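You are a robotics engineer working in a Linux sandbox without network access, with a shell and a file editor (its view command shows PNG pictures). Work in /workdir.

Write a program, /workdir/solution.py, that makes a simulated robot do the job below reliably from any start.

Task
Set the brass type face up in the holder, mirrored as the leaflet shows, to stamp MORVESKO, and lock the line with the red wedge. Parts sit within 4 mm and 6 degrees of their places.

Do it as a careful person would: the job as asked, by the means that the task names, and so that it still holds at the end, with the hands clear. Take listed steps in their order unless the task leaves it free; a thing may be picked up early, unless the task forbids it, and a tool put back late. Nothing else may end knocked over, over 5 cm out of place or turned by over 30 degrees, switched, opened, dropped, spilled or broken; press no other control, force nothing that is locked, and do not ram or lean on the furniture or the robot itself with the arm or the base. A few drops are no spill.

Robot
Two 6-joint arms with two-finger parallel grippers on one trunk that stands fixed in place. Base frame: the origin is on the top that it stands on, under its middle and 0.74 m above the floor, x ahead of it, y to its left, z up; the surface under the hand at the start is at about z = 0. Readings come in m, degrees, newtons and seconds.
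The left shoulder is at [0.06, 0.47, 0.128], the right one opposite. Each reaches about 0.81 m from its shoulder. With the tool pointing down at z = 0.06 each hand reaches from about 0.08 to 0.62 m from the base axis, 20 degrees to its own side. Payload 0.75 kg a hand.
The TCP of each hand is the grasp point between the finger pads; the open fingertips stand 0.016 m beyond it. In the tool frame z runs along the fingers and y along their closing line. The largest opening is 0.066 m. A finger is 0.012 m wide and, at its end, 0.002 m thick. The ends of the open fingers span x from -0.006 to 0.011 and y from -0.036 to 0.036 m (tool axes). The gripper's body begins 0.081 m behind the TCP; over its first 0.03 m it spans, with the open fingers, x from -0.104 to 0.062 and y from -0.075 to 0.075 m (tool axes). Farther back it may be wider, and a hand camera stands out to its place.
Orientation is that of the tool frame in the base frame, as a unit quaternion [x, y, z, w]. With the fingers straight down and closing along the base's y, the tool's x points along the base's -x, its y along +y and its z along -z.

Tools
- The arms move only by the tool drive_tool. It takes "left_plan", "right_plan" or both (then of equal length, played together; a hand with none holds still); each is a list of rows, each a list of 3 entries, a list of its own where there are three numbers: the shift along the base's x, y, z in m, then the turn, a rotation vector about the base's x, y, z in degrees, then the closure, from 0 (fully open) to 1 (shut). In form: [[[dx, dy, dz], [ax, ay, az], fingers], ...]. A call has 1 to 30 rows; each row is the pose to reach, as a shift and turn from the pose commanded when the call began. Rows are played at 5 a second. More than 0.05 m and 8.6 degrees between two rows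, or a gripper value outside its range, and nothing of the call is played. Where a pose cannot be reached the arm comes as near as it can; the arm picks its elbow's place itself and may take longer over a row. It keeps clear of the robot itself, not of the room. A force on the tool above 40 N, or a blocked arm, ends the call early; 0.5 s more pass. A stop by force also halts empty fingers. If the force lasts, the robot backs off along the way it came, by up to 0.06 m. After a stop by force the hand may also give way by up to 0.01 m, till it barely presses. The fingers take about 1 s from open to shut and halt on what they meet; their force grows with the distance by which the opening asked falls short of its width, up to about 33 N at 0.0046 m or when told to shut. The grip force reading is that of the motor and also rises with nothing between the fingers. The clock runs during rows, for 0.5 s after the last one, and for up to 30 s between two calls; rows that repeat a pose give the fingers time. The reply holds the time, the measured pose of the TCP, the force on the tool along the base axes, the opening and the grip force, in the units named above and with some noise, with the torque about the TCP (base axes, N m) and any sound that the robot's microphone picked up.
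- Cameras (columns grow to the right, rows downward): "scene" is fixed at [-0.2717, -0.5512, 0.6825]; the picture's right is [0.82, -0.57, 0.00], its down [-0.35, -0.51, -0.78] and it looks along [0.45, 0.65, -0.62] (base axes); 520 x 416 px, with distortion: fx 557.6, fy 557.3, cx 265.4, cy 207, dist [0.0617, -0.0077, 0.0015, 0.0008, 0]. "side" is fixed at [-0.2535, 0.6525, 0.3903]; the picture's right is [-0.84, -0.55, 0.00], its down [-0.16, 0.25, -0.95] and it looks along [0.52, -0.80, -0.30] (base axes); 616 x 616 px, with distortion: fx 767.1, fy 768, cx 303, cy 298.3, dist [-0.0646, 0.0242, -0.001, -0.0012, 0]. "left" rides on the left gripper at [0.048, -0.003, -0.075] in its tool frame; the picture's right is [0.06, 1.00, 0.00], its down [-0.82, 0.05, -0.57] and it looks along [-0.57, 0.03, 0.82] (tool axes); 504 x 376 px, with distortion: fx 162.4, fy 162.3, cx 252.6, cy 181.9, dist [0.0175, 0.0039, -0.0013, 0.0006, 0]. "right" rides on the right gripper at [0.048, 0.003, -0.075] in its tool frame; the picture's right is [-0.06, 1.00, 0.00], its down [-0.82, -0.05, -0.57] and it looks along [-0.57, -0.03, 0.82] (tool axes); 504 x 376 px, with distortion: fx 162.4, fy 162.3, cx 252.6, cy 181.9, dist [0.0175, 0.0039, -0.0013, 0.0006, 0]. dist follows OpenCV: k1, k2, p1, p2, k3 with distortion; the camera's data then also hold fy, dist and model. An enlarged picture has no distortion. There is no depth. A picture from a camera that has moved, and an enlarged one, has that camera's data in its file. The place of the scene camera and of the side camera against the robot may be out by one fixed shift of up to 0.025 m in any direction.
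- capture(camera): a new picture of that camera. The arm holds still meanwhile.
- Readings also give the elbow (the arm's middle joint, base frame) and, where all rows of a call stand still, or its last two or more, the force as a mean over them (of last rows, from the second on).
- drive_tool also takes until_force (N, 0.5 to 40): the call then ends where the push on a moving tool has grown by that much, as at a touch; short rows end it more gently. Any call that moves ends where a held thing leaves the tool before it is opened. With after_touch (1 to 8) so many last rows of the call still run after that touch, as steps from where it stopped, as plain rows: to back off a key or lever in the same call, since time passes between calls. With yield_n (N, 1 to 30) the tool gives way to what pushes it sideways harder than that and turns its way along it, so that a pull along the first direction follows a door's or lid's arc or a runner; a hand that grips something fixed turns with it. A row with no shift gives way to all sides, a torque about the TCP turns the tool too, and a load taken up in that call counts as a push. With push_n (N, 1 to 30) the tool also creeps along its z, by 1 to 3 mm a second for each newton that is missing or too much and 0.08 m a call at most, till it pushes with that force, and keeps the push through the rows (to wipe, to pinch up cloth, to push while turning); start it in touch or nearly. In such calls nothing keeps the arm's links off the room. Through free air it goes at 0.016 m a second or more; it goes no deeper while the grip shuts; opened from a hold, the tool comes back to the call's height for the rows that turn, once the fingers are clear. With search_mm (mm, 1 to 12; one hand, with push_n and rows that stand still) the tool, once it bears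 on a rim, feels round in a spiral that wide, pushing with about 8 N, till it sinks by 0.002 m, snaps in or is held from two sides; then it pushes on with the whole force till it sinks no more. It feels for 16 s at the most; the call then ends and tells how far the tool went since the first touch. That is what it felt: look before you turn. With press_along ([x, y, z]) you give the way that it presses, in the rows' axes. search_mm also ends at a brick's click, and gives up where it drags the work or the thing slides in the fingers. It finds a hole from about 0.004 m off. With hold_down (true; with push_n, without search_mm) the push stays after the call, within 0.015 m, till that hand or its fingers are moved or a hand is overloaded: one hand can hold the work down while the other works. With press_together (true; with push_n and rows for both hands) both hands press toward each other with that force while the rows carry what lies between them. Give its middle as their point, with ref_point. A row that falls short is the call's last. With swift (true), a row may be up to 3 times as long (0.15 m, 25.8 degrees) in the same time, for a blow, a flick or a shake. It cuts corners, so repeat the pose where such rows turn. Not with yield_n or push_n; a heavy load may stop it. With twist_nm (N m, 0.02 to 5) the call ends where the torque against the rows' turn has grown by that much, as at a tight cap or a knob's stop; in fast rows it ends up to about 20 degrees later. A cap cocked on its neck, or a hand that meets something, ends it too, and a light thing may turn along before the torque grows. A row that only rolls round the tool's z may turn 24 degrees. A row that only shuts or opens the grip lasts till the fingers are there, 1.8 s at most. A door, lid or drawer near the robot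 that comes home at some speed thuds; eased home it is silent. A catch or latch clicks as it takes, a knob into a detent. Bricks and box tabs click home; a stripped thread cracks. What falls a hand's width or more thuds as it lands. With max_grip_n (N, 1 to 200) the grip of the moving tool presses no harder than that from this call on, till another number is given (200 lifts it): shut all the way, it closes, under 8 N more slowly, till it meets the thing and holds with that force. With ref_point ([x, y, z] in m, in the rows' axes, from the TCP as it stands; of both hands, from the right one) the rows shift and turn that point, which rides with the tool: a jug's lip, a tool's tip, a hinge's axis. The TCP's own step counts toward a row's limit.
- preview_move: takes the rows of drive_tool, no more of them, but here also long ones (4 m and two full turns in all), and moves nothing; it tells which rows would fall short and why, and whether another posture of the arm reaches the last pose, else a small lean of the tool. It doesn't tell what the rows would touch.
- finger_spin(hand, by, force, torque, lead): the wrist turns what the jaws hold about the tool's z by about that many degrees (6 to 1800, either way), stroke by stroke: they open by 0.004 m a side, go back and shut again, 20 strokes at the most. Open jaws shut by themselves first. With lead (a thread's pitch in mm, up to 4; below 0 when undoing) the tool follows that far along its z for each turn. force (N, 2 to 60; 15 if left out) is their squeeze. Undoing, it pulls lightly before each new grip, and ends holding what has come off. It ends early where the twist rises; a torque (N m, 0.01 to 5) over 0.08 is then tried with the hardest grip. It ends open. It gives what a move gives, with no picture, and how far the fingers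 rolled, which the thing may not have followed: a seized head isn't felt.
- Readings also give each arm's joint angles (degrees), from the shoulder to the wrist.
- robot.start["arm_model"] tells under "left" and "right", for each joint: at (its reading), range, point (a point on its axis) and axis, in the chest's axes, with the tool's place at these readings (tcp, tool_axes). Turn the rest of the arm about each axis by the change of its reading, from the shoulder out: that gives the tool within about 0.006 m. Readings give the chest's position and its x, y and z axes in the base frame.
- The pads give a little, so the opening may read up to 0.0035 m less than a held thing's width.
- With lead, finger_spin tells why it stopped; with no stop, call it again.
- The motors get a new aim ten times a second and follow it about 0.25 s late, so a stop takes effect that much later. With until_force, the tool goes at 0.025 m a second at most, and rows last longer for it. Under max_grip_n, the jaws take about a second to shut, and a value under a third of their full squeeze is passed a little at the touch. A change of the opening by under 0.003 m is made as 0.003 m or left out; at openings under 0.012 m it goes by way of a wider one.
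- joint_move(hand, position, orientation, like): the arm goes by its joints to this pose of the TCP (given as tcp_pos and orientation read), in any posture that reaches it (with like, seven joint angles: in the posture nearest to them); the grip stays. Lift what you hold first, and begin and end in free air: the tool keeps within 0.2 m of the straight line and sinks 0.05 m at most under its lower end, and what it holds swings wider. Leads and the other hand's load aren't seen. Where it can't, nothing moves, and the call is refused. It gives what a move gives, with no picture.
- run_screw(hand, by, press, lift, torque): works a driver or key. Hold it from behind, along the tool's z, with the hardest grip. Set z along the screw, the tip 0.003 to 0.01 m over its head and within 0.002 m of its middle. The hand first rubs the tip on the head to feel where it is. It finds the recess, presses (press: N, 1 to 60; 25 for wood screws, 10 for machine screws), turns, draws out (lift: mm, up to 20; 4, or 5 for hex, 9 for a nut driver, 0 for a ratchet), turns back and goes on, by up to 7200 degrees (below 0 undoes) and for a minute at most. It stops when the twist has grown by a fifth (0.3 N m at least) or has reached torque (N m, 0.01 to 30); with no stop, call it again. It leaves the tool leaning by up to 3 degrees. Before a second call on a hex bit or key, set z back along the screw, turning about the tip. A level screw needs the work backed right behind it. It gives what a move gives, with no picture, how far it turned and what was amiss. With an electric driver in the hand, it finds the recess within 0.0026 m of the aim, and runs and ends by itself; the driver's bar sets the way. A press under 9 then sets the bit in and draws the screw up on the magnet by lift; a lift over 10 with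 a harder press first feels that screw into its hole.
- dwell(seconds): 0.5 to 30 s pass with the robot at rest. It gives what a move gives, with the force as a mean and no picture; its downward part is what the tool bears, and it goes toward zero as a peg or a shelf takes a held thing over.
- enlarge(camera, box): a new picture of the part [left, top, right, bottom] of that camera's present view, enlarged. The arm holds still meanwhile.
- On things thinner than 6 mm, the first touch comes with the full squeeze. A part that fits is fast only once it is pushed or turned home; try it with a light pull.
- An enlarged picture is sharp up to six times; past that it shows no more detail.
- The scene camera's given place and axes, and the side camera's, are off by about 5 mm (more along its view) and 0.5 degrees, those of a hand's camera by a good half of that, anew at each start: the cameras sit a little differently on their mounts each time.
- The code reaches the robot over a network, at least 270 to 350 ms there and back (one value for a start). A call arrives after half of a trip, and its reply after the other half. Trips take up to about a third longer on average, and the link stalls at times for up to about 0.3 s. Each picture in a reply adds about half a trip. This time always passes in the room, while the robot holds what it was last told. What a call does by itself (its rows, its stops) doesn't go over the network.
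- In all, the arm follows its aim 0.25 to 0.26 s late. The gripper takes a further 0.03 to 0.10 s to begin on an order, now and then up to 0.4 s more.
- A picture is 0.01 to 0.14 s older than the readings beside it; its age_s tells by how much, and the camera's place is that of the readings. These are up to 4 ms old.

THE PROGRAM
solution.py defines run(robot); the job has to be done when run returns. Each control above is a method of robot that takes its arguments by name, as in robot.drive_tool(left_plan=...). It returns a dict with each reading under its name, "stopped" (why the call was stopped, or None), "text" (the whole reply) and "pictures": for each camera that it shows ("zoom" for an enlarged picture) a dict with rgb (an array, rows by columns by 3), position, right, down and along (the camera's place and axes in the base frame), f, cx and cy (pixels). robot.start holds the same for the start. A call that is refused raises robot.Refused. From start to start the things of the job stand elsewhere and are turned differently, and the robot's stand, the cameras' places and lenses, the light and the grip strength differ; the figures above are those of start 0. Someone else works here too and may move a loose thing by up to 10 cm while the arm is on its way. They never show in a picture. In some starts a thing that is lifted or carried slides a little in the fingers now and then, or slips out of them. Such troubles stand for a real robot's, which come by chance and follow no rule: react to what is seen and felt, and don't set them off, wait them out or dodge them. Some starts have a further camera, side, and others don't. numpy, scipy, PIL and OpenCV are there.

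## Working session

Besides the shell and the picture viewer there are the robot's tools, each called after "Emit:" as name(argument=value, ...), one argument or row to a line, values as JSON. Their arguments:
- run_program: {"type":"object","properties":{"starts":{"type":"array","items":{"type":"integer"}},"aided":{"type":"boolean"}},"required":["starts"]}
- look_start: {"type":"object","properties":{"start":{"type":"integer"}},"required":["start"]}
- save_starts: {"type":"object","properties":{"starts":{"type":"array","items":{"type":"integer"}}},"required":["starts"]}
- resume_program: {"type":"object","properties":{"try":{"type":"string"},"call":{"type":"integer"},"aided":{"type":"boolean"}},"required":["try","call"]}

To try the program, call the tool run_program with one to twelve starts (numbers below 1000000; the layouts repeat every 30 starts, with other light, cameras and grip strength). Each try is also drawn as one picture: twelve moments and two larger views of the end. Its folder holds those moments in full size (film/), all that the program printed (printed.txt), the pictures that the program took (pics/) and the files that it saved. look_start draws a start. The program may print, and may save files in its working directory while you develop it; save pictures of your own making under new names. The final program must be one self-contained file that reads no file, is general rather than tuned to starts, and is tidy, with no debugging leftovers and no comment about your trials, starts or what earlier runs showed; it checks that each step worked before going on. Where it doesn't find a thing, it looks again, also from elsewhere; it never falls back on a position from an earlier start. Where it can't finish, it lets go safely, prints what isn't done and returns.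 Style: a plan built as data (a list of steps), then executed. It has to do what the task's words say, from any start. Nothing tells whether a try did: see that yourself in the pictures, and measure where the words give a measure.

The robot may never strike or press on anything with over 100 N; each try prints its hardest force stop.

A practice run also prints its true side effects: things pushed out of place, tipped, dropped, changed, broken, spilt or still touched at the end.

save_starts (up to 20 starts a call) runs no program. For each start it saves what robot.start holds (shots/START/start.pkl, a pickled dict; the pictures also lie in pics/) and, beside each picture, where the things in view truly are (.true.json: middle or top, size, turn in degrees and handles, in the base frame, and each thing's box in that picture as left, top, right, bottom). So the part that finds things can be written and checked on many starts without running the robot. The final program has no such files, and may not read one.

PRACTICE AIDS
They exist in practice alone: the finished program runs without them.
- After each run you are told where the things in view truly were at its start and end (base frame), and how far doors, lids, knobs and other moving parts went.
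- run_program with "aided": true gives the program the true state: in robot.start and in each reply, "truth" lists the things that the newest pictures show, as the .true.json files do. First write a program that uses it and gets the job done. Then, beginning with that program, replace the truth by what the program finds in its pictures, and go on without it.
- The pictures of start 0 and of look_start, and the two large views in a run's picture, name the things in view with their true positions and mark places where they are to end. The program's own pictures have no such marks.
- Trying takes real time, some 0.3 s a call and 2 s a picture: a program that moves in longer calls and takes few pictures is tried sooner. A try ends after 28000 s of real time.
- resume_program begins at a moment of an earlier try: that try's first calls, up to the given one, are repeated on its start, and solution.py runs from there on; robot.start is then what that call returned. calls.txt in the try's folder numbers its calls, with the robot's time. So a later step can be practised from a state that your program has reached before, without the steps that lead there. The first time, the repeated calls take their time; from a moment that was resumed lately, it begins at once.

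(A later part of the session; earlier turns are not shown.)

Emit:
run_program(
  starts=[1,2,7,8,10,14,16,17,19,24,28,30],
  aided=true,
)

```text
start 1: the program ran to its end; ended at 636 s after 416 calls; force stops 0; side effects: none; picture: runs/013_start1/film.png
truly, at the start (base frame, m): brass type middle [0.082, 0.105, 0.009], turned 103.0 degrees; brass type middle [0.242, 0.275, 0.024], turned -74.0 degrees; brass type middle [0.266, -0.235, 0.024], turned -26.0 degrees; brass type middle [0.131, -0.324, 0.024], turned -106.0 degrees; brass type middle [0.303, 0.099, 0.024], turned 133.0 degrees; brass type middle [0.234, -0.34, 0.024], turned -19.0 degrees; brass type middle [0.324, 0.037, 0.024], turned 35.0 degrees; brass type middle [0.271, -0.145, 0.024], turned -73.0 degrees; locking wedge middle [0.144, -0.216, 0.022], turned -39.0 degrees; foil type leaflet middle [0.473, -0.055, 0.133], turned -88.0 degrees; spare type middle [0.238, 0.216, 0.024], turned -90.0 degrees; spare type middle [0.168, -0.168, 0.024], turned -90.0 degrees; spare type middle [0.168, 0.164, 0.024], turned -90.0 degrees; foil type board middle [0.226, -0.028, 0.01], turned -90.0 degrees; foil type holder middle [0.224, -0.028, 0.024], turned -90.0 degrees
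truly, at the end (base frame, m): brass type middle [0.082, 0.105, 0.009], turned 103.0 degrees; brass type middle [0.242, 0.275, 0.024], turned -74.0 degrees; brass type middle [0.266, -0.235, 0.024], turned -26.0 degrees; brass type middle [0.131, -0.324, 0.024], turned -106.0 degrees; brass type middle [0.303, 0.099, 0.024], turned 133.0 degrees; brass type middle [0.234, -0.34, 0.024], turned -19.0 degrees; brass type middle [0.324, 0.037, 0.024], turned 35.0 degrees; brass type middle [0.271, -0.145, 0.024], turned -73.0 degrees; locking wedge middle [0.144, -0.216, 0.022], turned -39.0 degrees; spare type middle [0.238, 0.216, 0.024], turned -90.0 degrees; spare type middle [0.168, -0.168, 0.024], turned -90.0 degrees; spare type middle [0.168, 0.164, 0.024], turned -90.0 degrees; waxed thread cone middle [0.566, -0.608, 0.064], turned 40.0 degrees
8 -325.7   22.5] y-105
 153   215    replace wedge?[ 136.9 -215.9   22. ] y0 wedge[ 137.8 -217.3   22.2] y140
 156   218    replace unread?[ 161.2 -168.3   22. ] y0 T[ 161.6 -168.9   22.5] y-89
Done: read the types
 173   245    TROUBLE there is no way to take hold of the unread type
 173   245  recover 
 182   260        replace unread?[176.6 -98.1   3.1] y0 unread[ 179.4 -111.2   13.1] y174 z[ 2.2  5.8 -7.9]
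 200   288    TROUBLE there is no way to take hold of the unread type
 200   288  recover 
 209   303        replace unread?[ 176.6 -105.9   13.1] y0 unread[ 178.1 -111.7   11. ] y179 z[ 2.7  4.6 -8.4]
 227   331    TROUBLE there is no way to take hold of the unread type
 227   331  recover 
 236   346        replace unread?[ 176.6 -104.3   11. ] y0 unread[ 181.4 -111.2   11. ] y-97 z[-7.8  5.2 -3.4]
 239   351      look right False [0. 0. 0.]
 254   374    TROUBLE there is no way to take hold of the unread type
 254   374  recover 
 263   389        replace unread?[ 176.6 -104.5   11. ] y0 unread[ 178.6 -111.9   11.5] y176 z[ 1.9  5.2 -8.3]
 281   417    TROUBLE there is no way to take hold of the unread type
 281   417  recover 
 290   431        replace unread?[ 176.5 -104.4   11.5] y0 unread[ 180.8 -110.9   10.7] y-97 z[ 2.2  5.5 -8. ]
 308   459    TROUBLE there is no way to take hold of the unread type
 308   459  recover 
 317   474        replace unread?[ 176.6 -104.2   10.7] y0 unread[ 180.2 -110.4   12.4] y82 z[ 3.4  5.4 -7.7]
 335   503    TROUBLE there is no way to take hold of the unread type
 335   503  recover 
 344   518        replace unread?[ 176.6 -105.5   12.4] y0 unread[ 181.9 -109.3   12.1] y88 z[ 9.3 -2.3  2.7]
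 346   522      look right True [ 1.3 -1.3 -0.8]
 361   544    TROUBLE there is no way to take hold of the unread type
 361   544  recover 
 370   559        replace unread?[ 176.4 -105.6   12.1] y0 unread[ 178.1 -111.7    8.4] y-156 z[-4.6  6.2 -6.4]
 387   586    TROUBLE there is no way to take hold of the unread type
 387   586  recover 
 396   601        replace unread?[ 176.2 -102.4    8.4] y0 unread[ 181.4 -110.9   13.1] y78 z[ 9.4 -3.1  1.4]
 414   630    TROUBLE there is no way to take hold of the unread type
 414   630  recover 
Stopped because there is no way to take hold of the unread type. Not done: set the M; set the O; set the R; set the V; set the E; set the S; set the K; set the O; put in the wedge; push the wedge home; inspect the line; take the hands clear
origin [240.  360.6] calls 416 real 668 cpu 31

start 2: the program ran to its end; ended at 993 s after 627 calls; force stops 0; side effects: none; picture: runs/013_start2/film.png
truly, at the start (base frame, m): brass type middle [0.234, 0.275, 0.024], turned -46.0 degrees; brass type middle [0.368, 0.218, 0.024], turned 65.0 degrees; brass type middle [0.386, 0.078, 0.024], turned -98.0 degrees; brass type middle [0.13, -0.167, 0.009], turned -80.0 degrees; brass type middle [0.368, 0.143, 0.024], turned -139.0 degrees; brass type middle [0.285, -0.316, 0.024], turned -111.0 degrees; brass type middle [0.381, -0.047, 0.024], turned -112.0 degrees; brass type middle [0.37, -0.17, 0.024], turned -141.0 degrees; locking wedge middle [0.312, -0.358, 0.022], turned -97.0 degrees; spare type middle [0.288, 0.216, 0.024], turned -90.0 degrees; spare type middle [0.218, 0.164, 0.024], turned -90.0 degrees; foil type leaflet middle [0.554, 0.055, 0.133], turned -88.0 degrees; foil type holder middle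 [0.274, -0.028, 0.024], turned -90.0 degrees; foil type board middle [0.276, -0.028, 0.01], turned -90.0 degrees; spare type middle [0.218, -0.168, 0.024], turned -90.0 degrees
truly, at the end (base frame, m): brass type middle [0.221, -0.093, 0.036], turned -90.0 degrees; brass type middle [0.221, 0.016, 0.036], turned -90.0 degrees; brass type middle [0.221, -0.059, 0.036], turned -90.0 degrees; brass type middle [0.221, -0.044, 0.036], turned -90.0 degrees; brass type middle [0.221, -0.029, 0.036], turned -90.0 degrees; brass type middle [0.221, -0.015, 0.036], turned -90.0 degrees; brass type middle [0.221, 0.0, 0.036], turned -90.0 degrees; brass type middle [0.221, -0.075, 0.036], turned -90.0 degrees; locking wedge middle [0.221, 0.036, 0.034], turned 90.0 degrees; spare type middle [0.288, 0.216, 0.024], turned -90.0 degrees; spare type middle [0.218, -0.168, 0.024], turned -90.0 degrees; spare type middle [0.218, 0.164, 0.024], turned -90.0 degrees; beeswax tin middle [0.606, 0.532, 0.025], turned -75.0 degrees; waxed thread cone middle [0.616, -0.608, 0.064], turned 40.0 degrees
.1]
 494   790      moved [-0.   0.8  3. ] [0.8 1.4 2.4]
 495   792      moved [-0.4  2.5 -1.4] [ 5.3 12.5 -1.5]
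 496   794      moved [0.1 2.7 3.4] [-0.7 -1.7  3.5]
 500   797      refind S [-0.   1.7  0.3]
Done: set the S
 500   797    pick K[375.3 -42.7  22.5] y-112 right g[0.  0.  3.5]
 506   804      relocate -> [-0.1  0.1  0. ]
 511   813      shut 17.0 21.4
 512   814    insert 6
 517   819      fit_holder [-0.1 -0.3 -0. ]
 517   819      refind K [ 0.1 -0.3  0.1]
 522   828      moved [-0.  -1.   0.6] [-0.5  0.   2.1]
 523   829      moved [-0.4  2.6 -0.6] [ 6.1 17.3 -3.2]
 524   831      moved [-0.5  1.9  3.3] [0.3 1.7 4.2]
 528   834      refind K [-0.2  0.9  0.2]
Done: set the K
 528   834    find_label O[362.4 220.6  22.5] y65
 536   848      relocate -> [0.1 0.5 0. ]
 536   848      bears_label False
 536   848      bears_label False
 540   853      relocate -> [0.6 0.8 0. ]
 540   853      bears_label False
 540   853    pick O[363.2 221.9  22.5] y65 left g[0.  0.  3.5]
 545   864      relocate -> [-1.2  0.4  0. ]
 554   877      settle [ 0.3 -1.   3.1]
 555   878      shut 17.2 21.0
 556   880    insert 7
 562   891      fit_holder [0.6 0.  0.2]
 562   891      refind O [ 0.1 -0.1 -0.3]
 564   895      moved [-0.2 -0.1  0.4] [-0.4 -0.9  2.7]
 565   897      moved [-0.4  1.9 -1.8] [-4.6  9.1 -0.6]
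 566   899      moved [0.1 0.6 2.7] [-1.2  1.  11.6]
 570   902      refind O [ 0.4  0.4 -0.1]
Done: set the O
 570   902    pick wedge[ 305.9 -354.2   22.2] y82 right g[0.  0.  3.5]
 578   916      relocate -> [-0.   0.7 -0. ]
 585   927      shut 17.0 21.1
 586   928    insert 8
 593   941      fit_holder [-0.2  0.8 -0.1]
 593   941      refind wedge [-0.   0.5 -0.1]
 599   951      moved [0.1 0.6 0.4] [ 0.5 -0.5  2.8]
 600   952      moved [0.  0.6 0.1] [ 3.3  9.6 -1.3]
 601   954      moved [0.1 0.6 2.7] [-0.7 -0.7 10.6]
 605   958      refind wedge [-0.1 -0.1  0.3]
Done: put in the wedge
 609   965    shut 0.0 15.5
 611   969    moved [ 1.4  3.  13.1] [ 0.7 -0.9 20. ]
Done: push the wedge home
 617   977    refind M [ 0.2 -0.9  0.3]
 617   977    refind O [ 0.6 -0.9 -0. ]
 617   977    refind R [ 0.4 -0.7 -0.1]
 620   980    refind V [ 0.3 -0.7  0. ]
 620   980    refind E [ 0.1 -0.6  0.1]
 620   980    refind S [0.1 0.1 0.1]
 623   983    refind K [-0.1  0.5 -0. ]
 623   983    refind O [-0.   0.5 -0. ]
 623   983    refind wedge [ 0.5 -0.2  0.9]
Done: inspect the line
Done: take the hands clear
origin [239.8 365.6] calls 627 real 1005 cpu 25

start 7: the program ran to its end; ended at 1834 s after 1204 calls; force stops 0; side effects: none; picture: runs/013_start7/film.png
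truly, at the start (base frame, m): brass type middle [0.176, 0.169, 0.01], turned 173.0 degrees; brass type middle [0.371, 0.26, 0.024], turned 38.0 degrees; brass type middle [0.421, -0.201, 0.024], turned -94.0 degrees; brass type middle [0.374, -0.279, 0.024], turned -180.0 degrees; brass type middle [0.373, 0.136, 0.024], turned 51.0 degrees; brass type middle [0.25, -0.367, 0.024], turned -85.0 degrees; brass type middle [0.429, 0.106, 0.024], turned 36.0 degrees; brass type middle [0.317, -0.2, 0.024], turned -70.0 degrees; locking wedge middle [0.192, -0.189, 0.009], turned 90.0 degrees; spare type middle [0.268, -0.168, 0.024], turned -90.0 degrees; spare type middle [0.268, 0.164, 0.024], turned -90.0 degrees; spare type middle [0.338, 0.216, 0.024], turned -90.0 degrees; foil type holder middle [0.324, -0.028, 0.024], turned -90.0 degrees; foil type board middle [0.326, -0.028, 0.01], turned -90.0 degrees; foil type leaflet middle [0.6, -0.032, 0.133], turned -92.0 degrees
truly, at the end (base frame, m): brass type middle [0.271, -0.093, 0.036], turned -90.0 degrees; brass type middle [0.371, 0.26, 0.024], turned 38.0 degrees; brass type middle [0.271, -0.059, 0.036], turned -90.0 degrees; brass type middle [0.271, -0.043, 0.036], turned -91.0 degrees; brass type middle [0.271, -0.028, 0.036], turned -90.0 degrees; brass type middle [0.287, -0.179, 0.021], turned -97.0 degrees; brass type middle [0.429, 0.106, 0.024], turned 36.0 degrees; brass type middle [0.271, -0.075, 0.036], turned -90.0 degrees; locking wedge middle [0.192, -0.189, 0.009], turned 90.0 degrees; spare type middle [0.338, 0.216, 0.024], turned -90.0 degrees; spare type middle [0.268, 0.164, 0.024], turned -90.0 degrees; spare type middle [0.266, -0.169, 0.024], turned -98.0 degrees; beeswax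 tin middle [0.656, 0.532, 0.025], turned -75.0 degrees; waxed thread cone middle [0.666, -0.608, 0.064], turned 40.0 degrees
79.7   22. ] y0 None
 815  1222    TROUBLE there is no way to take hold of the unread type
 815  1222  recover 
 834  1250        replace unread?[278.3 -88.3   1.3] y0 T[281.1 -96.9   4.3] y90 z[ 9.6  2.5 -1.5]
 862  1291        replace unread?[254.6  62.8  22. ] y0 None
 877  1320        replace unread?[ 279.9 -172.2   22. ] y0 None
 877  1320    TROUBLE there is no way to take hold of the unread type
 877  1320  recover 
 898  1357        replace unread?[278.3  57.3  13.4] y0 unread[280.   59.7   6.4] y-8 z[-5.  -4.4 -7.5]
 922  1392        replace unread?[ 256.4 -103.7   22. ] y0 None
 940  1413        replace unread?[ 279.1 -172.3   22. ] y0 None
 946  1423        replace wedge?[ 505.2 -143.    22. ] y0 None
 953  1432        replace unread?[ 503.  -176.6   22. ] y0 None
 962  1442        replace unread?[ 447.2 -206.2   22. ] y0 None
 973  1465        replace unread?[254.8  62.7  22. ] y0 None
 973  1465    TROUBLE there is no way to take hold of the unread type
 973  1465  recover 
 995  1502        replace unread?[278.4  51.4   6.4] y0 unread[279.2  58.4   8.1] y-9 z[-5.3 -4.5 -7.2]
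1024  1549        replace unread?[ 254. -103.   22.] y0 None
1038  1570        replace unread?[ 284.3 -173.3   22. ] y0 None
1045  1586        look right False [0. 0. 0.]
1046  1586        replace wedge?[ 504.8 -144.    22. ] y0 None
1054  1598        replace unread?[ 503.1 -176.5   22. ] y0 None
1054  1598    TROUBLE there is no way to take hold of the unread type
1054  1598  recover 
1077  1638        replace unread?[274.5  54.5   8.1] y0 unread[282.3  57.5   7.7] y-31 z[-4.5 -5.6 -6.9]
1110  1685        replace unread?[ 279.8 -172.2   22. ] y0 None
1120  1698        replace unread?[ 502.8 -181.6   22. ] y0 None
1127  1710        replace unread?[255.1  62.8  22. ] y0 None
1127  1710    TROUBLE there is no way to take hold of the unread type
1127  1710  recover 
1151  1749        replace unread?[278.4  53.2   7.7] y0 unread[281.4  60.2   8.8] y-22 z[-5.5 -4.6 -7. ]
1184  1795        replace unread?[ 279.3 -172.3   22. ] y0 None
1190  1805        replace unread?[ 504.9 -164.5   22. ] y0 None
1201  1827        replace unread?[254.5  62.7  22. ] y0 None
1201  1827    TROUBLE there is no way to take hold of the unread type
1201  1827  recover 
Stopped because there is no way to take hold of the unread type. Not done: set the S; set the K; set the O; put in the wedge; push the wedge home; inspect the line; take the hands clear
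origin [240.6 368.9] calls 1204 real 1920 cpu 80

start 8: the program ran to its end; ended at 998 s after 641 calls; force stops 0; side effects: none; picture: runs/013_start8/film.png
truly, at the start (base frame, m): brass type middle [0.273, 0.147, 0.024], turned 109.0 degrees; brass type middle [0.181, 0.115, 0.009], turned -90.0 degrees; brass type middle [0.318, 0.153, 0.024], turned 120.0 degrees; brass type middle [0.281, -0.302, 0.024], turned -23.0 degrees; brass type middle [0.429, 0.072, 0.024], turned 86.0 degrees; brass type middle [0.213, -0.17, 0.024], turned 94.0 degrees; brass type middle [0.398, 0.137, 0.024], turned 134.0 degrees; brass type middle [0.43, -0.129, 0.024], turned 65.0 degrees; locking wedge middle [0.335, -0.317, 0.022], turned 81.0 degrees; spare type middle [0.268, -0.118, 0.024], turned -90.0 degrees; foil type holder middle [0.324, 0.022, 0.024], turned -90.0 degrees; spare type middle [0.268, 0.214, 0.024], turned -90.0 degrees; foil type board middle [0.326, 0.022, 0.01], turned -90.0 degrees; spare type middle [0.338, 0.266, 0.024], turned -90.0 degrees; foil type leaflet middle [0.591, -0.034, 0.133], turned -94.0 degrees
truly, at the end (base frame, m): brass type middle [0.272, -0.044, 0.036], turned -90.0 degrees; brass type middle [0.272, 0.066, 0.036], turned -90.0 degrees; brass type middle [0.272, -0.009, 0.036], turned -90.0 degrees; brass type middle [0.271, 0.006, 0.036], turned -90.0 degrees; brass type middle [0.271, 0.021, 0.036], turned -90.0 degrees; brass type middle [0.272, 0.034, 0.036], turned -90.0 degrees; brass type middle [0.272, 0.049, 0.036], turned -90.0 degrees; brass type middle [0.271, -0.026, 0.036], turned -90.0 degrees; locking wedge middle [0.271, 0.084, 0.034], turned 90.0 degrees; spare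 type middle [0.338, 0.266, 0.024], turned -90.0 degrees; spare type middle [0.268, 0.214, 0.024], turned -90.0 degrees; spare type middle [0.268, -0.118, 0.024], turned -90.0 degrees; waxed thread cone middle [0.666, -0.558, 0.064], turned 40.0 degrees
 0.8 -2.2  5.8]
 487   745        replace O?[356.5  89.6  20.6] y0 O[357.2  88.3  20.6] y8 z[-9.6 -2.7  0. ]
 487   745    pick O[357.2  88.3  20.6] y8 z[-9.6 -2.7  0. ] left g[4.2 0.  0. ]
 494   763      relocate -> [-0.3  0.1 -0. ]
 504   777      shut 16.1 27.2
 505   779    put_down [357.   89.   22.5] y135 l0
 513   800      moved [-0.3  1.2  2.4] [-2.4  2.9  7.5]
 521   814        replace O?[356.6  87.8  22.5] y0 O[356.4  88.9  22.5] y45
 521   814    find_label O[356.4  88.9  22.5] y45
 524   816      relocate -> [-0.1  0.7  0. ]
 524   816      bears_label False
 524   816      bears_label False
 527   821      relocate -> [-1.3 -0.3  0. ]
 527   821      bears_label True
 527   821      bears_label False
 527   821    pick O[355.   89.4  22.5] y45 left g[0.  0.  3.5]
 532   828      relocate -> [1.4 0.2 0. ]
 540   840      shut 17.1 26.9
 541   842    insert 7
 546   851      fit_holder [0.7 0.  0.1]
 546   851      refind O [ 0.1 -0.1  0.1]
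 548   855      moved [-0.3  0.9 -0.6] [ 0.2 -1.9  2.4]
 549   857      moved [-0.5  1.7 -0.5] [-4.5 10.2 -1.3]
 550   858      moved [0.4 0.4 3. ] [-0.7 -0.7 13.8]
 554   862      refind O [ 0.1  0.2 -0.1]
Done: set the O
 554   862    pick wedge[ 340.8 -305.4   22.3] y-99 right g[-0.  0. -3.]
 562   878      relocate -> [ 0.7 -0.9 -0. ]
 569   889      shut 17.1 27.5
 570   890    put_down [232.  -11.   22.2] y29 l0
 578   906      moved [0.  0.1 1.6] [-0.6  1.5  5.7]
 580   910    pick wedge[232.  -10.9  22.2] y29 left g[0.  0.  3.5]
 590   925      relocate -> [-0.3 -0.3 -0. ]
 596   935      shut 17.1 27.4
 597   936    insert 8
 603   946      fit_holder [-0.1 -0.1  0.1]
 603   946      refind wedge [-0.1  0.3  0.6]
 609   955      moved [ 0.5  0.8 -0.5] [ 0.7 -2.5  3.6]
 610   956      moved [0.5 1.1 2.4] [ 5.1 -8.3 -1.7]
 611   958      moved [0.2 1.  3.3] [ 0.3  0.4 10.3]
 615   961      refind wedge [-0.2  1.2  0.3]
Done: put in the wedge
 619   967    shut 0.0 21.3
 625   977    moved [ 1.  -1.6 12.8] [-2.4  4.8 28.9]
Done: push the wedge home
 632   985    refind M [ 0.8 -1.5  0.1]
 632   985    refind O [ 0.5 -1.6  0.1]
 632   985    refind R [ 0.7 -1.4 -0. ]
 635   988    refind V [-0.  -1.4 -0.1]
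 635   988    refind E [-0.3 -1.3  0. ]
 635   988    refind S [ 0.  -1.2 -0. ]
 638   990    refind K [ 0.4 -1.2 -0.2]
 638   990    refind O [-0.2 -1.1  0. ]
 638   990    refind wedge [ 0.6 -1.2 -0.4]
Done: inspect the line
Done: take the hands clear
origin [251.9 373.2] calls 641 real 1049 cpu 26

start 10: the program ran to its end; ended at 956 s after 625 calls; force stops 0; side effects: none; picture: runs/013_start10/film.png
truly, at the start (base frame, m): brass type middle [0.184, 0.113, 0.01], turned -116.0 degrees; brass type middle [0.261, 0.26, 0.024], turned -96.0 degrees; brass type middle [0.385, -0.261, 0.024], turned 158.0 degrees; brass type middle [0.418, -0.314, 0.024], turned -83.0 degrees; brass type middle [0.359, 0.044, 0.024], turned -102.0 degrees; brass type middle [0.357, -0.343, 0.024], turned -143.0 degrees; brass type middle [0.421, -0.121, 0.024], turned 128.0 degrees; brass type middle [0.357, -0.207, 0.024], turned 61.0 degrees; locking wedge middle [0.412, -0.382, 0.022], turned 74.0 degrees; foil type holder middle [0.324, -0.078, 0.024], turned -90.0 degrees; spare type middle [0.268, 0.114, 0.024], turned -90.0 degrees; foil type board middle [0.326, -0.078, 0.01], turned -90.0 degrees; spare type middle [0.338, 0.166, 0.024], turned -90.0 degrees; spare type middle [0.268, -0.218, 0.024], turned -90.0 degrees; foil type leaflet middle [0.574, -0.111, 0.133], turned -87.0 degrees
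truly, at the end (base frame, m): brass type middle [0.271, -0.143, 0.036], turned -90.0 degrees; brass type middle [0.271, -0.034, 0.036], turned -90.0 degrees; brass type middle [0.271, -0.109, 0.036], turned -90.0 degrees; brass type middle [0.271, -0.093, 0.036], turned -90.0 degrees; brass type middle [0.271, -0.079, 0.036], turned -90.0 degrees; brass type middle [0.271, -0.065, 0.036], turned -90.0 degrees; brass type middle [0.271, -0.05, 0.036], turned -90.0 degrees; brass type middle [0.271, -0.125, 0.036], turned -90.0 degrees; locking wedge middle [0.271, -0.014, 0.034], turned -90.0 degrees; spare type middle [0.268, -0.218, 0.024], turned -90.0 degrees; spare type middle [0.338, 0.166, 0.024], turned -90.0 degrees; spare type middle [0.268, 0.114, 0.024], turned -90.0 degrees; foil type holder middle [0.324, -0.078, 0.024], turned -90.0 degrees; foil type board middle [0.326, -0.078, 0.01], turned -90.0 degrees; beeswax tin middle [0.656, 0.482, 0.025], turned -75.0 degrees
0.  0.3 2.3]
 490   741      moved [ 0.1  0.4 -3.3] [ 4.4 10.3 -0.3]
 491   742      moved [ 0.2 -0.5  1.6] [-0.1  1.2  8.6]
 495   745      refind S [-0.5 -0.9 -0.1]
Done: set the S
 495   745    pick K[ 427.8 -117.8   22.5] y128 right g[0.  0.  3.5]
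 502   761      relocate -> [-0.6  2.   0. ]
 505   766      shut 16.9 31.8
 506   768    insert 6
 512   781      fit_holder [0.2 0.  0.1]
 512   781      refind K [-0.   0.4 -0.1]
 514   785      moved [-0.2 -0.6 -0.4] [1.1 1.5 2.5]
 515   786      moved [-0.1  0.2 -1.6] [ 5.1 11.9 -2.5]
 516   788      moved [ 0.  -0.7  2.4] [-2.1 -2.5  9.9]
 520   791      refind K [-0.3 -1.3 -0.1]
Done: set the K
 520   791    find_label O[268.  265.5  22.5] y83
 528   805      relocate -> [-0.7 -0.7  0. ]
 528   805      bears_label False
 532   810      relocate -> [1.4 0.  0. ]
 532   810      bears_label False
 535   813      relocate -> [-0.2  0.2  0. ]
 535   813      bears_label True
 535   813    pick O[268.5 265.   22.5] y-96 left g[0.  0.  3.5]
 540   824      relocate -> [-1.1  0.3  0. ]
 544   830      shut 16.9 32.0
 545   832    insert 7
 551   839      fit_holder [-0.8  0.  -0.1]
 551   839      refind O [-0.   0.   0.3]
 557   847      settle [-0.7  2.  -5.1]
 558   849      moved [-0.1  0.4  1. ] [-1.8  5.   0. ]
 559   850      moved [0.3 1.  2.3] [-5.8 14.3 -0.9]
 560   852      moved [0.3 0.6 3.3] [ 0.3 -2.   5.3]
 564   855      refind O [ 0.3 -0.5  0.3]
Done: set the O
 564   855    pick wedge[ 418.7 -376.9   22.3] y73 right g[0.  0.  3.5]
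 575   876      relocate -> [ 0.1 -1.1 -0. ]
 583   888      shut 16.9 31.7
 584   889    insert 8
 590   901      fit_holder [0.4 0.  0.2]
 590   901      refind wedge [ 0.1  0.  -0.3]
 594   908      moved [1.1 1.  1.1] [0.4 0.7 3.1]
 595   909      moved [ 0.7  0.8 -0. ] [3.2 6.7 0.1]
 596   910      moved [0.6 0.2 0.6] [-1.5 -4.1  4.8]
 600   914      refind wedge [-0.  -0.3  0.4]
Done: put in the wedge
 605   928    shut 0.0 24.7
 608   933    moved [ 0.6  1.7 12.4] [-1.4 -2.4 18.8]
Done: push the wedge home
 614   940    refind M [0.  0.1 0.2]
 614   940    refind O [-0.4 -0.9  0.2]
 614   940    refind R [-0.1 -1.4 -0.1]
 617   942    refind V [-0.6 -1.7  0.3]
 617   942    refind E [-0.9 -1.2  0.4]
 617   942    refind S [-0.9 -1.   0.2]
 620   945    refind K [-0.4 -1.4 -0. ]
 620   945    refind O [ 0.4 -1.2  0.3]
 620   945    refind wedge [ 0.9 -1.   0.1]
Done: inspect the line
Done: take the hands clear
origin [252.2 366.6] calls 625 real 1032 cpu 27

start 14: the program ran to its end; ended at 972 s after 614 calls; force stops 0; side effects: none; picture: runs/013_start14/film.png
truly, at the start (base frame, m): brass type middle [0.143, 0.089, 0.024], turned -166.0 degrees; brass type middle [0.236, 0.26, 0.024], turned -10.0 degrees; brass type middle [0.305, -0.178, 0.024], turned 58.0 degrees; brass type middle [0.225, -0.268, 0.024], turned -13.0 degrees; brass type middle [0.279, 0.138, 0.024], turned -156.0 degrees; brass type middle [0.198, -0.345, 0.024], turned -14.0 degrees; brass type middle [0.277, 0.178, 0.024], turned 109.0 degrees; brass type middle [0.248, -0.197, 0.024], turned -38.0 degrees; locking wedge middle [0.126, -0.341, 0.022], turned 106.0 degrees; spare type middle [0.238, 0.216, 0.024], turned -90.0 degrees; foil type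 leaflet middle [0.489, -0.053, 0.133], turned -95.0 degrees; spare type middle [0.168, 0.164, 0.024], turned -90.0 degrees; spare type middle [0.168, -0.168, 0.024], turned -90.0 degrees; foil type board middle [0.226, -0.028, 0.01], turned -90.0 degrees; foil type holder middle [0.224, -0.028, 0.024], turned -90.0 degrees
truly, at the end (base frame, m): brass type middle [0.171, -0.094, 0.036], turned -90.0 degrees; brass type middle [0.171, 0.016, 0.036], turned -90.0 degrees; brass type middle [0.171, -0.059, 0.036], turned -90.0 degrees; brass type middle [0.171, -0.044, 0.036], turned -90.0 degrees; brass type middle [0.171, -0.029, 0.036], turned -90.0 degrees; brass type middle [0.171, -0.015, 0.036], turned -90.0 degrees; brass type middle [0.171, -0.001, 0.036], turned -90.0 degrees; brass type middle [0.171, -0.075, 0.036], turned -90.0 degrees; locking wedge middle [0.171, 0.035, 0.034], turned -90.0 degrees; spare type middle [0.238, 0.216, 0.024], turned -90.0 degrees; beeswax tin middle [0.556, 0.532, 0.025], turned -75.0 degrees; spare type middle [0.168, -0.168, 0.024], turned -90.0 degrees; spare type middle [0.168, 0.164, 0.024], turned -90.0 degrees; waxed thread cone middle [0.566, -0.608, 0.064], turned 40.0 degrees
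pick O[237.1 261.8  22.5] y-10 left g[0.  0.  4.9]
 480   764      relocate -> [ 0.2 -0.3  0. ]
 486   774      settle [ 1.  -1.   0.9]
 489   778      shut 16.8 33.7
 490   780    insert 7
 497   796      fit_holder [ 0.1 -0.4  0.1]
 497   796      refind O [-0.3 -0.  -0.1]
 504   806      moved [ 0.6 -0.3  0.1] [-0.4 -1.3  2.4]
 505   808      moved [ 0.7  2.9 -1.8] [-1.8 12.   0.9]
 506   809      moved [0.8 1.4 2.6] [-1.2  7.1 14.3]
 510   813      refind O [0.2 2.3 0.5]
 510   813      TROUBLE the O doesn't sit right
 510   813  recover 
 515   819        replace O?[168.6  18.1  34.4] y0 O[172.2  18.8  34.5] y90
 515   819    find_label O[172.2  18.8  34.5] y90
 518   822      relocate -> [-0.  -0.1  0. ]
 518   822      bears_label False
 521   828      relocate -> [ 1.1 -0.2  0. ]
 521   828      bears_label False
 524   832      relocate -> [-0.5  1.1  0. ]
 533   847      relocate -> [ 0.2 -0.4  0. ]
 533   847    pick O[173.   19.1  34.5] y-89 right g[0.  0.  4.2]
 538   853      relocate -> [ 0.1 -0.   0. ]
 544   862      settle [ 0.3  0.5 -1.7]
 545   863      shut 17.2 32.9
 546   865    insert 7
 551   869      fit_holder [ 0.  -0.   0.1]
 551   869      refind O [ 0.1  0.1 -0.6]
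 558   880      moved [0.2 0.4 0.5] [ 0.3 -0.3  2.4]
 559   881      moved [-0.   2.8  0.5] [ 1.8 14.5 -3. ]
 560   883      moved [0.  2.1 2.7] [-1.4 -1.5  3.2]
 564   886      refind O [-0.4  0.7  0. ]
Done: set the O
 564   886    pick wedge[ 128.1 -339.5   22.2] y105 right g[-3.   0.   4.9]
 569   893      relocate -> [-0.7  0.9 -0. ]
 574   902      shut 16.8 32.9
 575   903    insert 8
 581   918      fit_holder [0.7 0.5 0. ]
 581   918      refind wedge [ 0.   0.2 -0.6]
 587   927      moved [-0.2  0.4  0.3] [0.3 1.5 2.3]
 588   929      moved [-0.2  0.3  0.7] [ 1.7  9.6 -2.1]
 589   930      moved [-0.1  0.1  3.3] [-1.  -4.9  7.2]
 593   934      refind wedge [-0.1  0.7 -0.2]
Done: put in the wedge
 597   946    shut 0.0 25.8
 599   951    moved [ 1.5  3.5 12.9] [ 0.1 -2.9 19.1]
Done: push the wedge home
 605   959    refind M [-0.1  0.2  0.1]
 605   959    refind O [-0.7  0.3  0.1]
 605   959    refind R [-1.1 -0.4  0.2]
 608   962    refind V [-1.1 -0.7 -0.1]
 608   962    refind E [-0.8 -0.5 -0.4]
 608   962    refind S [-0.8  0.4  0. ]
 611   964    refind K [-0.3  0.3  0. ]
 611   964    refind O [-0.6  0.9 -0.2]
 611   964    refind wedge [-0.5  0.2 -0.9]
Done: inspect the line
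Done: take the hands clear
origin [247.5 363.5] calls 614 real 1029 cpu 23

start 16: the program ran to its end; ended at 1146 s after 711 calls; force stops 0; side effects: none; picture: runs/013_start16/film.png
truly, at the start (base frame, m): brass type middle [0.142, 0.167, 0.024], turned -56.0 degrees; brass type middle [0.121, -0.106, 0.024], turned -152.0 degrees; brass type middle [0.329, -0.004, 0.024], turned 92.0 degrees; brass type middle [0.137, -0.253, 0.024], turned 136.0 degrees; brass type middle [0.269, 0.145, 0.024], turned -58.0 degrees; brass type middle [0.276, -0.289, 0.024], turned 81.0 degrees; brass type middle [0.313, 0.159, 0.024], turned -173.0 degrees; brass type middle [0.211, 0.161, 0.024], turned 161.0 degrees; locking wedge middle [0.316, -0.257, 0.022], turned -98.0 degrees; spare type middle [0.238, 0.266, 0.024], turned -90.0 degrees; foil type leaflet middle [0.472, 0.043, 0.133], turned -91.0 degrees; spare type middle [0.168, -0.118, 0.024], turned -90.0 degrees; foil type holder middle [0.224, 0.022, 0.024], turned -90.0 degrees; foil type board middle [0.226, 0.022, 0.01], turned -90.0 degrees; spare type middle [0.168, 0.214, 0.024], turned -90.0 degrees; beeswax tin middle [0.556, 0.582, 0.025], turned -75.0 degrees
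truly, at the end (base frame, m): brass type middle [0.172, -0.044, 0.036], turned -90.0 degrees; brass type middle [0.171, -0.026, 0.036], turned -90.0 degrees; brass type middle [0.171, -0.01, 0.036], turned -90.0 degrees; brass type middle [0.171, 0.006, 0.036], turned -90.0 degrees; brass type middle [0.172, 0.021, 0.036], turned -90.0 degrees; brass type middle [0.172, 0.034, 0.036], turned -90.0 degrees; brass type middle [0.172, 0.049, 0.036], turned -90.0 degrees; brass type middle [0.171, 0.065, 0.036], turned -90.0 degrees; locking wedge middle [0.172, 0.084, 0.034], turned 90.0 degrees; spare type middle [0.238, 0.266, 0.024], turned -90.0 degrees; spare type middle [0.168, 0.214, 0.024], turned -90.0 degrees; waxed thread cone middle [0.566, -0.558, 0.064], turned 40.0 degrees; beeswax tin middle [0.556, 0.582, 0.025], turned -75.0 degrees; spare type middle [0.168, -0.118, 0.024], turned -90.0 degrees
     relocate -> [0.2 0.9 0. ]
 586   940      shut 16.9 33.0
 587   942    insert 6
 592   949      fit_holder [ 0.2 -0.6  0.1]
 592   949      refind K [-0.2 -0.2  0.1]
 595   955      moved [-0.3  0.4  0.5] [-0.6 -0.7  2.3]
 596   957      moved [0.  1.4 0.1] [-2.3  9.5  0.6]
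 597   958      moved [0.2 0.3 3.1] [-0.6  3.6 12. ]
 601   963      refind K [ 0.2 -0.5 -0.6]
Done: set the K
 601   963    find_label O[212.  163.   22.5] y161
 606   969      relocate -> [-0.4  1.3  0. ]
 606   969      bears_label False
 606   969      bears_label False
 610   977      relocate -> [ 0.9 -0.9  0. ]
 610   977      bears_label True
 610   977      bears_label False
 610   977    pick O[212.5 163.4  22.5] y161 left g[0.  0.  3.5]
 615   984      relocate -> [0.2 0.5 0. ]
 620   993      shut 16.9 32.5
 621   995    insert 7
 626  1003      fit_holder [ 0.1 -0.   0.1]
 626  1003      refind O [-0.2 -0.4 -0.1]
 628  1008      moved [ 0.2 -0.9 -1.3] [-0.2 -1.3  2.7]
 629  1009      moved [-0.3  1.4 -1.2] [-1.5 10.   0.1]
 630  1011      moved [-0.3  0.2  2.5] [-1.   2.9 15.1]
 634  1015      refind O [-0.4 -0.4 -0.2]
Done: set the O
 634  1015    pick wedge[ 317.4 -253.6   22.2] y82 right g[ 0.  0. -3.]
 643  1032      relocate -> [ 0.6 -0.5  0. ]
 647  1039      shut 18.9 32.8
 648  1041    put_down [253.  -44.   22.2] y-90 l0
 655  1058      moved [-0.7  0.1  0.9] [-0.5  0.7  7. ]
 657  1061    pick wedge[252.3 -43.9  22.2] y-90 left g[0.  0.  3.5]
 667  1081      relocate -> [-0.3  1.2 -0. ]
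 672  1089      settle [ 0.2 -0.9 -1.3]
 673  1091      shut 16.9 32.8
 674  1092    insert 8
 679  1098      fit_holder [ 0.2 -0.  -0.1]
 679  1098      refind wedge [-0.2 -0.7  0.1]
 682  1103      moved [ 0.4 -1.   1. ] [-0.9 -1.9  3.2]
 683  1105      moved [ 0.5 -0.9  0.8] [ 0.4 -5.2 -0.3]
 684  1106      moved [ 0.4 -1.6  2.8] [-0.2 -0.9 10.9]
 688  1111      refind wedge [ 0.1 -0.8 -0.3]
Done: put in the wedge
 692  1117    shut 0.0 26.0
 695  1122    moved [ 1.4  0.2 12.7] [-2.4  8.7 30.3]
Done: push the wedge home
 701  1130    refind M [ 0.1 -1.8  0.1]
 701  1130    refind O [-0.2 -1.8  0.4]
 701  1130    refind R [-0.1 -1.7  0.5]
 704  1133    refind V [-0.6 -1.7  0.6]
 704  1133    refind E [-0.2 -1.6 -0.2]
 704  1133    refind S [-0.1 -1.6 -0.6]
 707  1136    refind K [-0.1 -0.9 -0.8]
 707  1136    refind O [-0.5 -0.8 -0.6]
 707  1136    refind wedge [ 0.7 -0.9  0.8]
Done: inspect the line
Done: take the hands clear
origin [246.9 364.9] calls 711 real 1171 cpu 28

start 17: the program ran to its end; ended at 1465 s after 888 calls; force stops 0; side effects: none; picture: runs/013_start17/film.png
truly, at the start (base frame, m): brass type middle [0.265, 0.142, 0.024], turned 127.0 degrees; brass type middle [0.18, 0.202, 0.009], turned 68.0 degrees; brass type middle [0.425, 0.015, 0.024], turned 138.0 degrees; brass type middle [0.272, -0.217, 0.024], turned -113.0 degrees; brass type middle [0.422, 0.17, 0.024], turned -140.0 degrees; brass type middle [0.177, -0.282, 0.007], turned -119.0 degrees; brass type middle [0.349, 0.133, 0.024], turned 176.0 degrees; brass type middle [0.403, -0.122, 0.024], turned 26.0 degrees; locking wedge middle [0.232, -0.09, 0.022], turned 127.0 degrees; spare type middle [0.268, -0.118, 0.024], turned -90.0 degrees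; foil type holder middle [0.324, 0.022, 0.024], turned -90.0 degrees; foil type board middle [0.326, 0.022, 0.01], turned -90.0 degrees; spare type middle [0.268, 0.214, 0.024], turned -90.0 degrees; spare type middle [0.338, 0.266, 0.024], turned -90.0 degrees; foil type leaflet middle [0.601, 0.114, 0.133], turned -86.0 degrees
truly, at the end (base frame, m): brass type middle [0.272, -0.044, 0.036], turned -90.0 degrees; brass type middle [0.272, 0.065, 0.036], turned -90.0 degrees; brass type middle [0.272, -0.01, 0.036], turned -90.0 degrees; brass type middle [0.271, 0.006, 0.036], turned -90.0 degrees; brass type middle [0.272, 0.021, 0.036], turned -90.0 degrees; brass type middle [0.272, 0.034, 0.036], turned -90.0 degrees; brass type middle [0.272, 0.049, 0.036], turned -90.0 degrees; brass type middle [0.271, -0.026, 0.036], turned -90.0 degrees; locking wedge middle [0.272, 0.085, 0.034], turned -90.0 degrees; spare type middle [0.338, 0.266, 0.024], turned -90.0 degrees; spare type middle [0.268, 0.214, 0.024], turned -90.0 degrees; spare type middle [0.268, -0.118, 0.024], turned -90.0 degrees; waxed thread cone middle [0.666, -0.558, 0.064], turned 40.0 degrees
ut 17.0 29.1
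 718  1173    put_down [355.   79.   20.6] y-75 l89
 726  1187      settle [-1.4  1.2 -0.7]
 727  1189      moved [-0.6  0.   0.9] [ 2.  -3.4 10.3]
 750  1232        replace O?[354.3  79.7  20.6] y0 O[354.8  78.9  20.6] y70 z[ 2.7 -9.6 -0. ]
 750  1232    pick O[354.8  78.9  20.6] y70 z[ 2.7 -9.6 -0. ] right g[-4.8  0.  -0. ]
 760  1254      relocate -> [-0.5  2.2 -0. ]
 763  1259      shut 17.0 29.0
 764  1261    put_down [355.   79.   22.5] y89 l0
 772  1280      moved [-1.2 -0.6 -0.2] [-1.4 -1.1  3.5]
 781  1293        replace O?[354.4  80.5  22.5] y0 O[354.   79.   22.5] y90
 781  1293    find_label O[354.   79.   22.5] y90
 785  1297      relocate -> [-0.2 -0.   0. ]
 785  1297      bears_label False
 785  1297      bears_label False
 790  1304      relocate -> [-1.1 -0.4  0. ]
 790  1304      bears_label True
 790  1304    pick O[352.7  78.6  22.5] y90 left g[0.  0.  3.5]
 801  1326      relocate -> [0.  0.2 0. ]
 810  1340      shut 17.0 29.1
 811  1342    insert 7
 817  1354      fit_holder [ 0.1 -0.   0.1]
 817  1354      refind O [ 0.1 -0.2  0.1]
 824  1365      moved [-0.7 -0.1  0.5] [-0.4  1.7  1.2]
 825  1366      moved [ 0.   1.2 -0.1] [-5.5 10.8 -0.7]
 826  1368      moved [-0.   0.1  3.6] [ 0.2 -2.3  8.7]
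 830  1372      refind O [ 0.6 -0.6 -0.1]
Done: set the O
 830  1372    pick wedge[235.8 -88.6  22.3] y127 left g[-3.   0.   4.2]
 836  1384      relocate -> [-1.1 -0.1 -0. ]
 842  1393      settle [-0.9 -0.5  1.3]
 845  1398      settle [ 0.7 -1.2  2.6]
 846  1399      shut 17.0 28.9
 847  1401    insert 8
 853  1412      fit_holder [-0.1  1.3 -0.3]
 853  1412      refind wedge [ 0.2  0.3 -0. ]
 859  1421      settle [-0.2 -2.2  2.2]
 860  1423      moved [ 0.2 -2.2  1.4] [-0.1 -1.6  3. ]
 861  1424      moved [ 0.2 -1.1  0.4] [ 3.  -6.4  1.3]
 862  1426      moved [-0.  -1.6  1.7] [ 0.9 -4.6 10.4]
 866  1430      refind wedge [ 0.3 -0.2  0.2]
Done: put in the wedge
 870  1437    shut 0.0 23.0
 873  1442    moved [ 2.  -2.4 13.2] [-2.6  4.2 23.1]
Done: push the wedge home
 879  1450    refind M [ 1.  -1.6 -0. ]
 879  1450    refind O [ 0.3 -1.6 -0. ]
 879  1450    refind R [ 0.1 -1.6 -0.3]
 882  1453    refind V [ 0.3 -1.6  0.1]
 882  1453    refind E [ 0.7 -1.6  0. ]
 882  1453    refind S [ 0.5 -1.4 -0. ]
 885  1456    refind K [ 0.2 -1.6 -0.3]
 885  1456    refind O [ 0.2 -1.4 -0.2]
 885  1456    refind wedge [ 0.5 -1.5 -0.5]
Done: inspect the line
Done: take the hands clear
origin [249.9 363.2] calls 888 real 1526 cpu 36

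start 19: the program ran to its end; ended at 1460 s after 910 calls; force stops 0; side effects: none; picture: runs/013_start19/film.png
truly, at the start (base frame, m): brass type middle [0.336, 0.215, 0.024], turned 15.0 degrees; brass type middle [0.218, 0.273, 0.024], turned -94.0 degrees; brass type middle [0.384, -0.153, 0.024], turned 90.0 degrees; brass type middle [0.16, -0.207, 0.024], turned 92.0 degrees; brass type middle [0.377, 0.124, 0.024], turned -24.0 degrees; brass type middle [0.215, -0.39, 0.009], turned 173.0 degrees; brass type middle [0.383, 0.012, 0.024], turned 107.0 degrees; brass type middle [0.28, 0.087, 0.024], turned -125.0 degrees; locking wedge middle [0.351, -0.254, 0.022], turned 25.0 degrees; spare type middle [0.288, 0.216, 0.024], turned -90.0 degrees; spare type middle [0.218, 0.164, 0.024], turned -90.0 degrees; spare type middle [0.218, -0.168, 0.024], turned -90.0 degrees; foil type holder middle [0.274, -0.028, 0.024], turned -90.0 degrees; foil type board middle [0.276, -0.028, 0.01], turned -90.0 degrees; foil type leaflet middle [0.545, -0.032, 0.133], turned -85.0 degrees
truly, at the end (base frame, m): brass type middle [0.222, -0.093, 0.036], turned -90.0 degrees; brass type middle [0.218, 0.273, 0.024], turned -94.0 degrees; brass type middle [0.221, -0.059, 0.036], turned -90.0 degrees; brass type middle [0.222, -0.044, 0.036], turned -90.0 degrees; brass type middle [0.221, -0.029, 0.036], turned -90.0 degrees; brass type middle [0.302, -0.097, 0.024], turned -135.0 degrees; brass type middle [0.383, 0.012, 0.024], turned 107.0 degrees; brass type middle [0.221, -0.075, 0.036], turned -90.0 degrees; locking wedge middle [0.351, -0.254, 0.022], turned 25.0 degrees; spare type middle [0.288, 0.216, 0.024], turned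 -90.0 degrees; spare type middle [0.218, 0.164, 0.024], turned -90.0 degrees; spare type middle [0.218, -0.168, 0.024], turned -90.0 degrees; beeswax tin middle [0.606, 0.532, 0.025], turned -75.0 degrees; waxed thread cone middle [0.616, -0.608, 0.064], turned 40.0 degrees
-0.3 -3.9]
 551   845        replace unread?[212.6  55.   22. ] y0 None
 551   845    TROUBLE there is no way to take hold of the unread type
 551   845  recover 
 565   873        replace unread?[ 233.6 -107.1   16.1] y0 unread[ 239.9 -109.1   10.7] y85 z[ 9.9 -1.2  1.1]
 592   916        replace unread?[212.4  55.   22. ] y0 None
 592   916    TROUBLE there is no way to take hold of the unread type
 592   916  recover 
 609   948        replace unread?[ 233.2 -103.2   10.7] y0 unread[ 237.  -109.2   13.7] y-89 z[ 2.1  5.3 -8.2]
 637   992        replace unread?[212.6  55.1  22. ] y0 None
 637   992    TROUBLE there is no way to take hold of the unread type
 637   992  recover 
 654  1024        replace unread?[ 233.4 -105.2   13.7] y0 unread[ 238.9 -108.    14.5] y-86 z[-8.2  3.5 -4.6]
 682  1068        replace unread?[212.4  54.9  22. ] y0 None
 682  1068    TROUBLE there is no way to take hold of the unread type
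 682  1068  recover 
 698  1098        replace unread?[ 233.5 -106.    14.5] y0 unread[ 236.3 -110.1    8.6] y-149 z[-5.8  6.  -5.5]
 727  1143        replace unread?[212.3  55.   22. ] y0 None
 727  1143    TROUBLE there is no way to take hold of the unread type
 727  1143  recover 
 744  1175        replace unread?[ 233.  -101.3    8.6] y0 unread[ 239.  -108.6   14.3] y90 z[ 9.7 -1.4  2.2]
 774  1222        replace unread?[212.4  54.8  22. ] y0 None
 774  1222    TROUBLE there is no way to take hold of the unread type
 774  1222  recover 
 790  1252        replace unread?[ 233.4 -105.4   14.3] y0 unread[ 235.7 -109.8    9.8] y-154 z[-4.7  6.4 -6.1]
 819  1297        replace unread?[212.2  54.9  22. ] y0 None
 819  1297    TROUBLE there is no way to take hold of the unread type
 819  1297  recover 
 835  1328        replace unread?[ 233.3 -102.     9.8] y0 unread[ 239.  -108.3   14.1] y90 z[ 9.7 -1.3  2.1]
 863  1372        replace unread?[212.4  54.9  22. ] y0 None
 863  1372    TROUBLE there is no way to take hold of the unread type
 863  1372  recover 
 879  1402        replace unread?[ 233.2 -105.4   14.1] y0 unread[ 237.6 -110.2   11.6] y-98 z[-8.3  4.4 -3.5]
 906  1446        replace unread?[212.2  54.7  22. ] y0 None
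 906  1446    TROUBLE there is no way to take hold of the unread type
 906  1446  recover 
Stopped because there is no way to take hold of the unread type. Not done: set the S; set the K; set the O; put in the wedge; push the wedge home; inspect the line; take the hands clear
origin [247.3 362.3] calls 910 real 1543 cpu 57

start 24: the program ran to its end; ended at 1201 s after 758 calls; force stops 0; side effects: none; picture: runs/013_start24/film.png
truly, at the start (base frame, m): brass type middle [0.174, 0.244, 0.024], turned 144.0 degrees; brass type middle [0.353, 0.247, 0.024], turned -72.0 degrees; brass type middle [0.348, -0.137, 0.024], turned 159.0 degrees; brass type middle [0.305, -0.288, 0.024], turned -121.0 degrees; brass type middle [0.275, 0.166, 0.024], turned 12.0 degrees; brass type middle [0.127, -0.073, 0.007], turned 0.0 degrees; brass type middle [0.372, 0.02, 0.024], turned 109.0 degrees; brass type middle [0.287, -0.18, 0.024], turned 116.0 degrees; locking wedge middle [0.133, -0.152, 0.009], turned -121.0 degrees; spare type middle [0.288, 0.266, 0.024], turned -90.0 degrees; spare type middle [0.218, -0.118, 0.024], turned -90.0 degrees; foil type holder middle [0.274, 0.022, 0.024], turned -90.0 degrees; foil type board middle [0.276, 0.022, 0.01], turned -90.0 degrees; spare type middle [0.218, 0.214, 0.024], turned -90.0 degrees; foil type leaflet middle [0.541, -0.001, 0.133], turned -88.0 degrees
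truly, at the end (base frame, m): brass type middle [0.221, -0.043, 0.036], turned -90.0 degrees; brass type middle [0.221, 0.066, 0.036], turned -90.0 degrees; brass type middle [0.221, -0.009, 0.036], turned -90.0 degrees; brass type middle [0.221, 0.006, 0.036], turned -90.0 degrees; brass type middle [0.221, 0.021, 0.036], turned -90.0 degrees; brass type middle [0.221, 0.035, 0.036], turned -90.0 degrees; brass type middle [0.222, 0.05, 0.036], turned -90.0 degrees; brass type middle [0.221, -0.025, 0.036], turned -90.0 degrees; locking wedge middle [0.222, 0.084, 0.034], turned -90.0 degrees; spare type middle [0.288, 0.266, 0.024], turned -90.0 degrees; spare type middle [0.218, 0.214, 0.024], turned -90.0 degrees; spare type middle [0.218, -0.118, 0.024], turned -90.0 degrees; waxed thread cone middle [0.616, -0.558, 0.064], turned 40.0 degrees
d K [ 0.3 -1.4  0.1]
Done: set the K
 598   940    find_label O[354.  249.8  22.5] y107
 603   948      relocate -> [0.2 1.5 0. ]
 603   948      bears_label True
 603   948      bears_label False
 603   948    pick O[354.2 251.4  22.5] y-72 left g[0.  0.  3.5]
 608   956      relocate -> [ 0.2 -1.2  0. ]
 615   966      shut 17.1 33.4
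 616   968    insert 7
 621   973      fit_holder [ 0.1 -0.   0. ]
 621   973      refind O [ 0.2  0.4 -0.3]
 628   983      moved [-0.   0.2  0.7] [-0.2 -0.3  1.5]
 629   985      moved [-0.2  2.  -1. ] [-3.4  7.2 -1.2]
 630   986      moved [0.  0.2 2.8] [-1.4  2.3 10.2]
 634   990      refind O [ 0.3 -0.3 -0.2]
Done: set the O
 634   990    pick wedge[ 133.9 -148.4    9. ] y-119 z[-8.7  5.  -0. ] right g[ 0. -2.  0.]
 642  1007      relocate -> [0.  0.1 0. ]
 645  1012      shut 18.8 33.3
 646  1014    put_down [303. -44.  21.] y29 l89
 654  1032      moved [0.  0.8 1.8] [ 2.   3.8 10. ]
 662  1043        look right True [-0.  -0.7 -1.9]
 670  1052        replace wedge?[302.7 -42.1  21. ] y0 wedge[303.6 -43.5  21. ] y30 z[ 5.  -8.7  0. ]
 670  1052    pick wedge[303.6 -43.5  21. ] y30 z[ 5.  -8.7  0. ] right g[0.  0.2 0. ]
 676  1062      relocate -> [-0.2 -0.3 -0. ]
 681  1070      shut 18.8 33.4
 682  1072    put_down [303.   81.   22.2] y180 l0
 689  1088      moved [2.  0.5 2. ] [-0.4 -1.8  3.2]
 713  1134        replace wedge?[306.8  80.9  22.2] y0 wedge[306.1  82.1  22.2] y178
 713  1134    pick wedge[306.1  82.1  22.2] y178 left g[0.  0.  3.5]
 718  1143      relocate -> [-0.6 -0.4 -0. ]
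 723  1151      shut 16.8 32.8
 724  1153    insert 8
 729  1160      fit_holder [-0. -1. -0.]
 729  1160      refind wedge [ 0.1  0.5 -0.4]
 731  1164      moved [0.2 0.5 0.6] [ 0.9 -1.6  2.6]
 732  1166      moved [ 0.2 -0.5  0.2] [ 0.9 -1.9 -0.2]
 733  1167      moved [-0.   0.   2.8] [ 1.1 -1.7 12. ]
 737  1170      refind wedge [ 0.   0.6 -0.3]
Done: put in the wedge
 741  1176    shut 0.0 26.0
 743  1180    moved [-0.2 -1.6 12.8] [-3.3  6.9 28.8]
Done: push the wedge home
 749  1188    refind M [ 0.2 -1.8 -0.1]
 749  1188    refind O [-0.6 -2.1  0. ]
 749  1188    refind R [-0.1 -2.1 -0.4]
 752  1191    refind V [ 0.2 -2.7  0.4]
 752  1191    refind E [ 0.3 -2.7  0.2]
 752  1191    refind S [-0.  -2.5  0.1]
 755  1193    refind K [ 0.  -2.4 -0.1]
 755  1193    refind O [-0.1 -2.4  0.1]
 755  1193    refind wedge [ 0.4 -1.1 -0.1]
Done: inspect the line
Done: take the hands clear
origin [246.5 365.7] calls 758 real 1231 cpu 33

start 28: the program ran to its end; ended at 940 s after 612 calls; force stops 0; side effects: none; picture: runs/013_start28/film.png
truly, at the start (base frame, m): brass type middle [0.303, 0.176, 0.024], turned 162.0 degrees; brass type middle [0.193, 0.182, 0.012], turned -91.0 degrees; brass type middle [0.437, -0.169, 0.024], turned -118.0 degrees; brass type middle [0.309, -0.261, 0.024], turned 106.0 degrees; brass type middle [0.329, 0.128, 0.024], turned 149.0 degrees; brass type middle [0.268, -0.284, 0.024], turned 164.0 degrees; brass type middle [0.433, 0.114, 0.024], turned -180.0 degrees; brass type middle [0.421, -0.045, 0.024], turned 78.0 degrees; locking wedge middle [0.25, -0.139, 0.022], turned -4.0 degrees; spare type middle [0.268, 0.164, 0.024], turned -90.0 degrees; spare type middle [0.268, -0.168, 0.024],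 turned -90.0 degrees; spare type middle [0.338, 0.216, 0.024], turned -90.0 degrees; foil type holder middle [0.324, -0.028, 0.024], turned -90.0 degrees; foil type board middle [0.326, -0.028, 0.01], turned -90.0 degrees; foil type leaflet middle [0.614, -0.021, 0.133], turned -88.0 degrees
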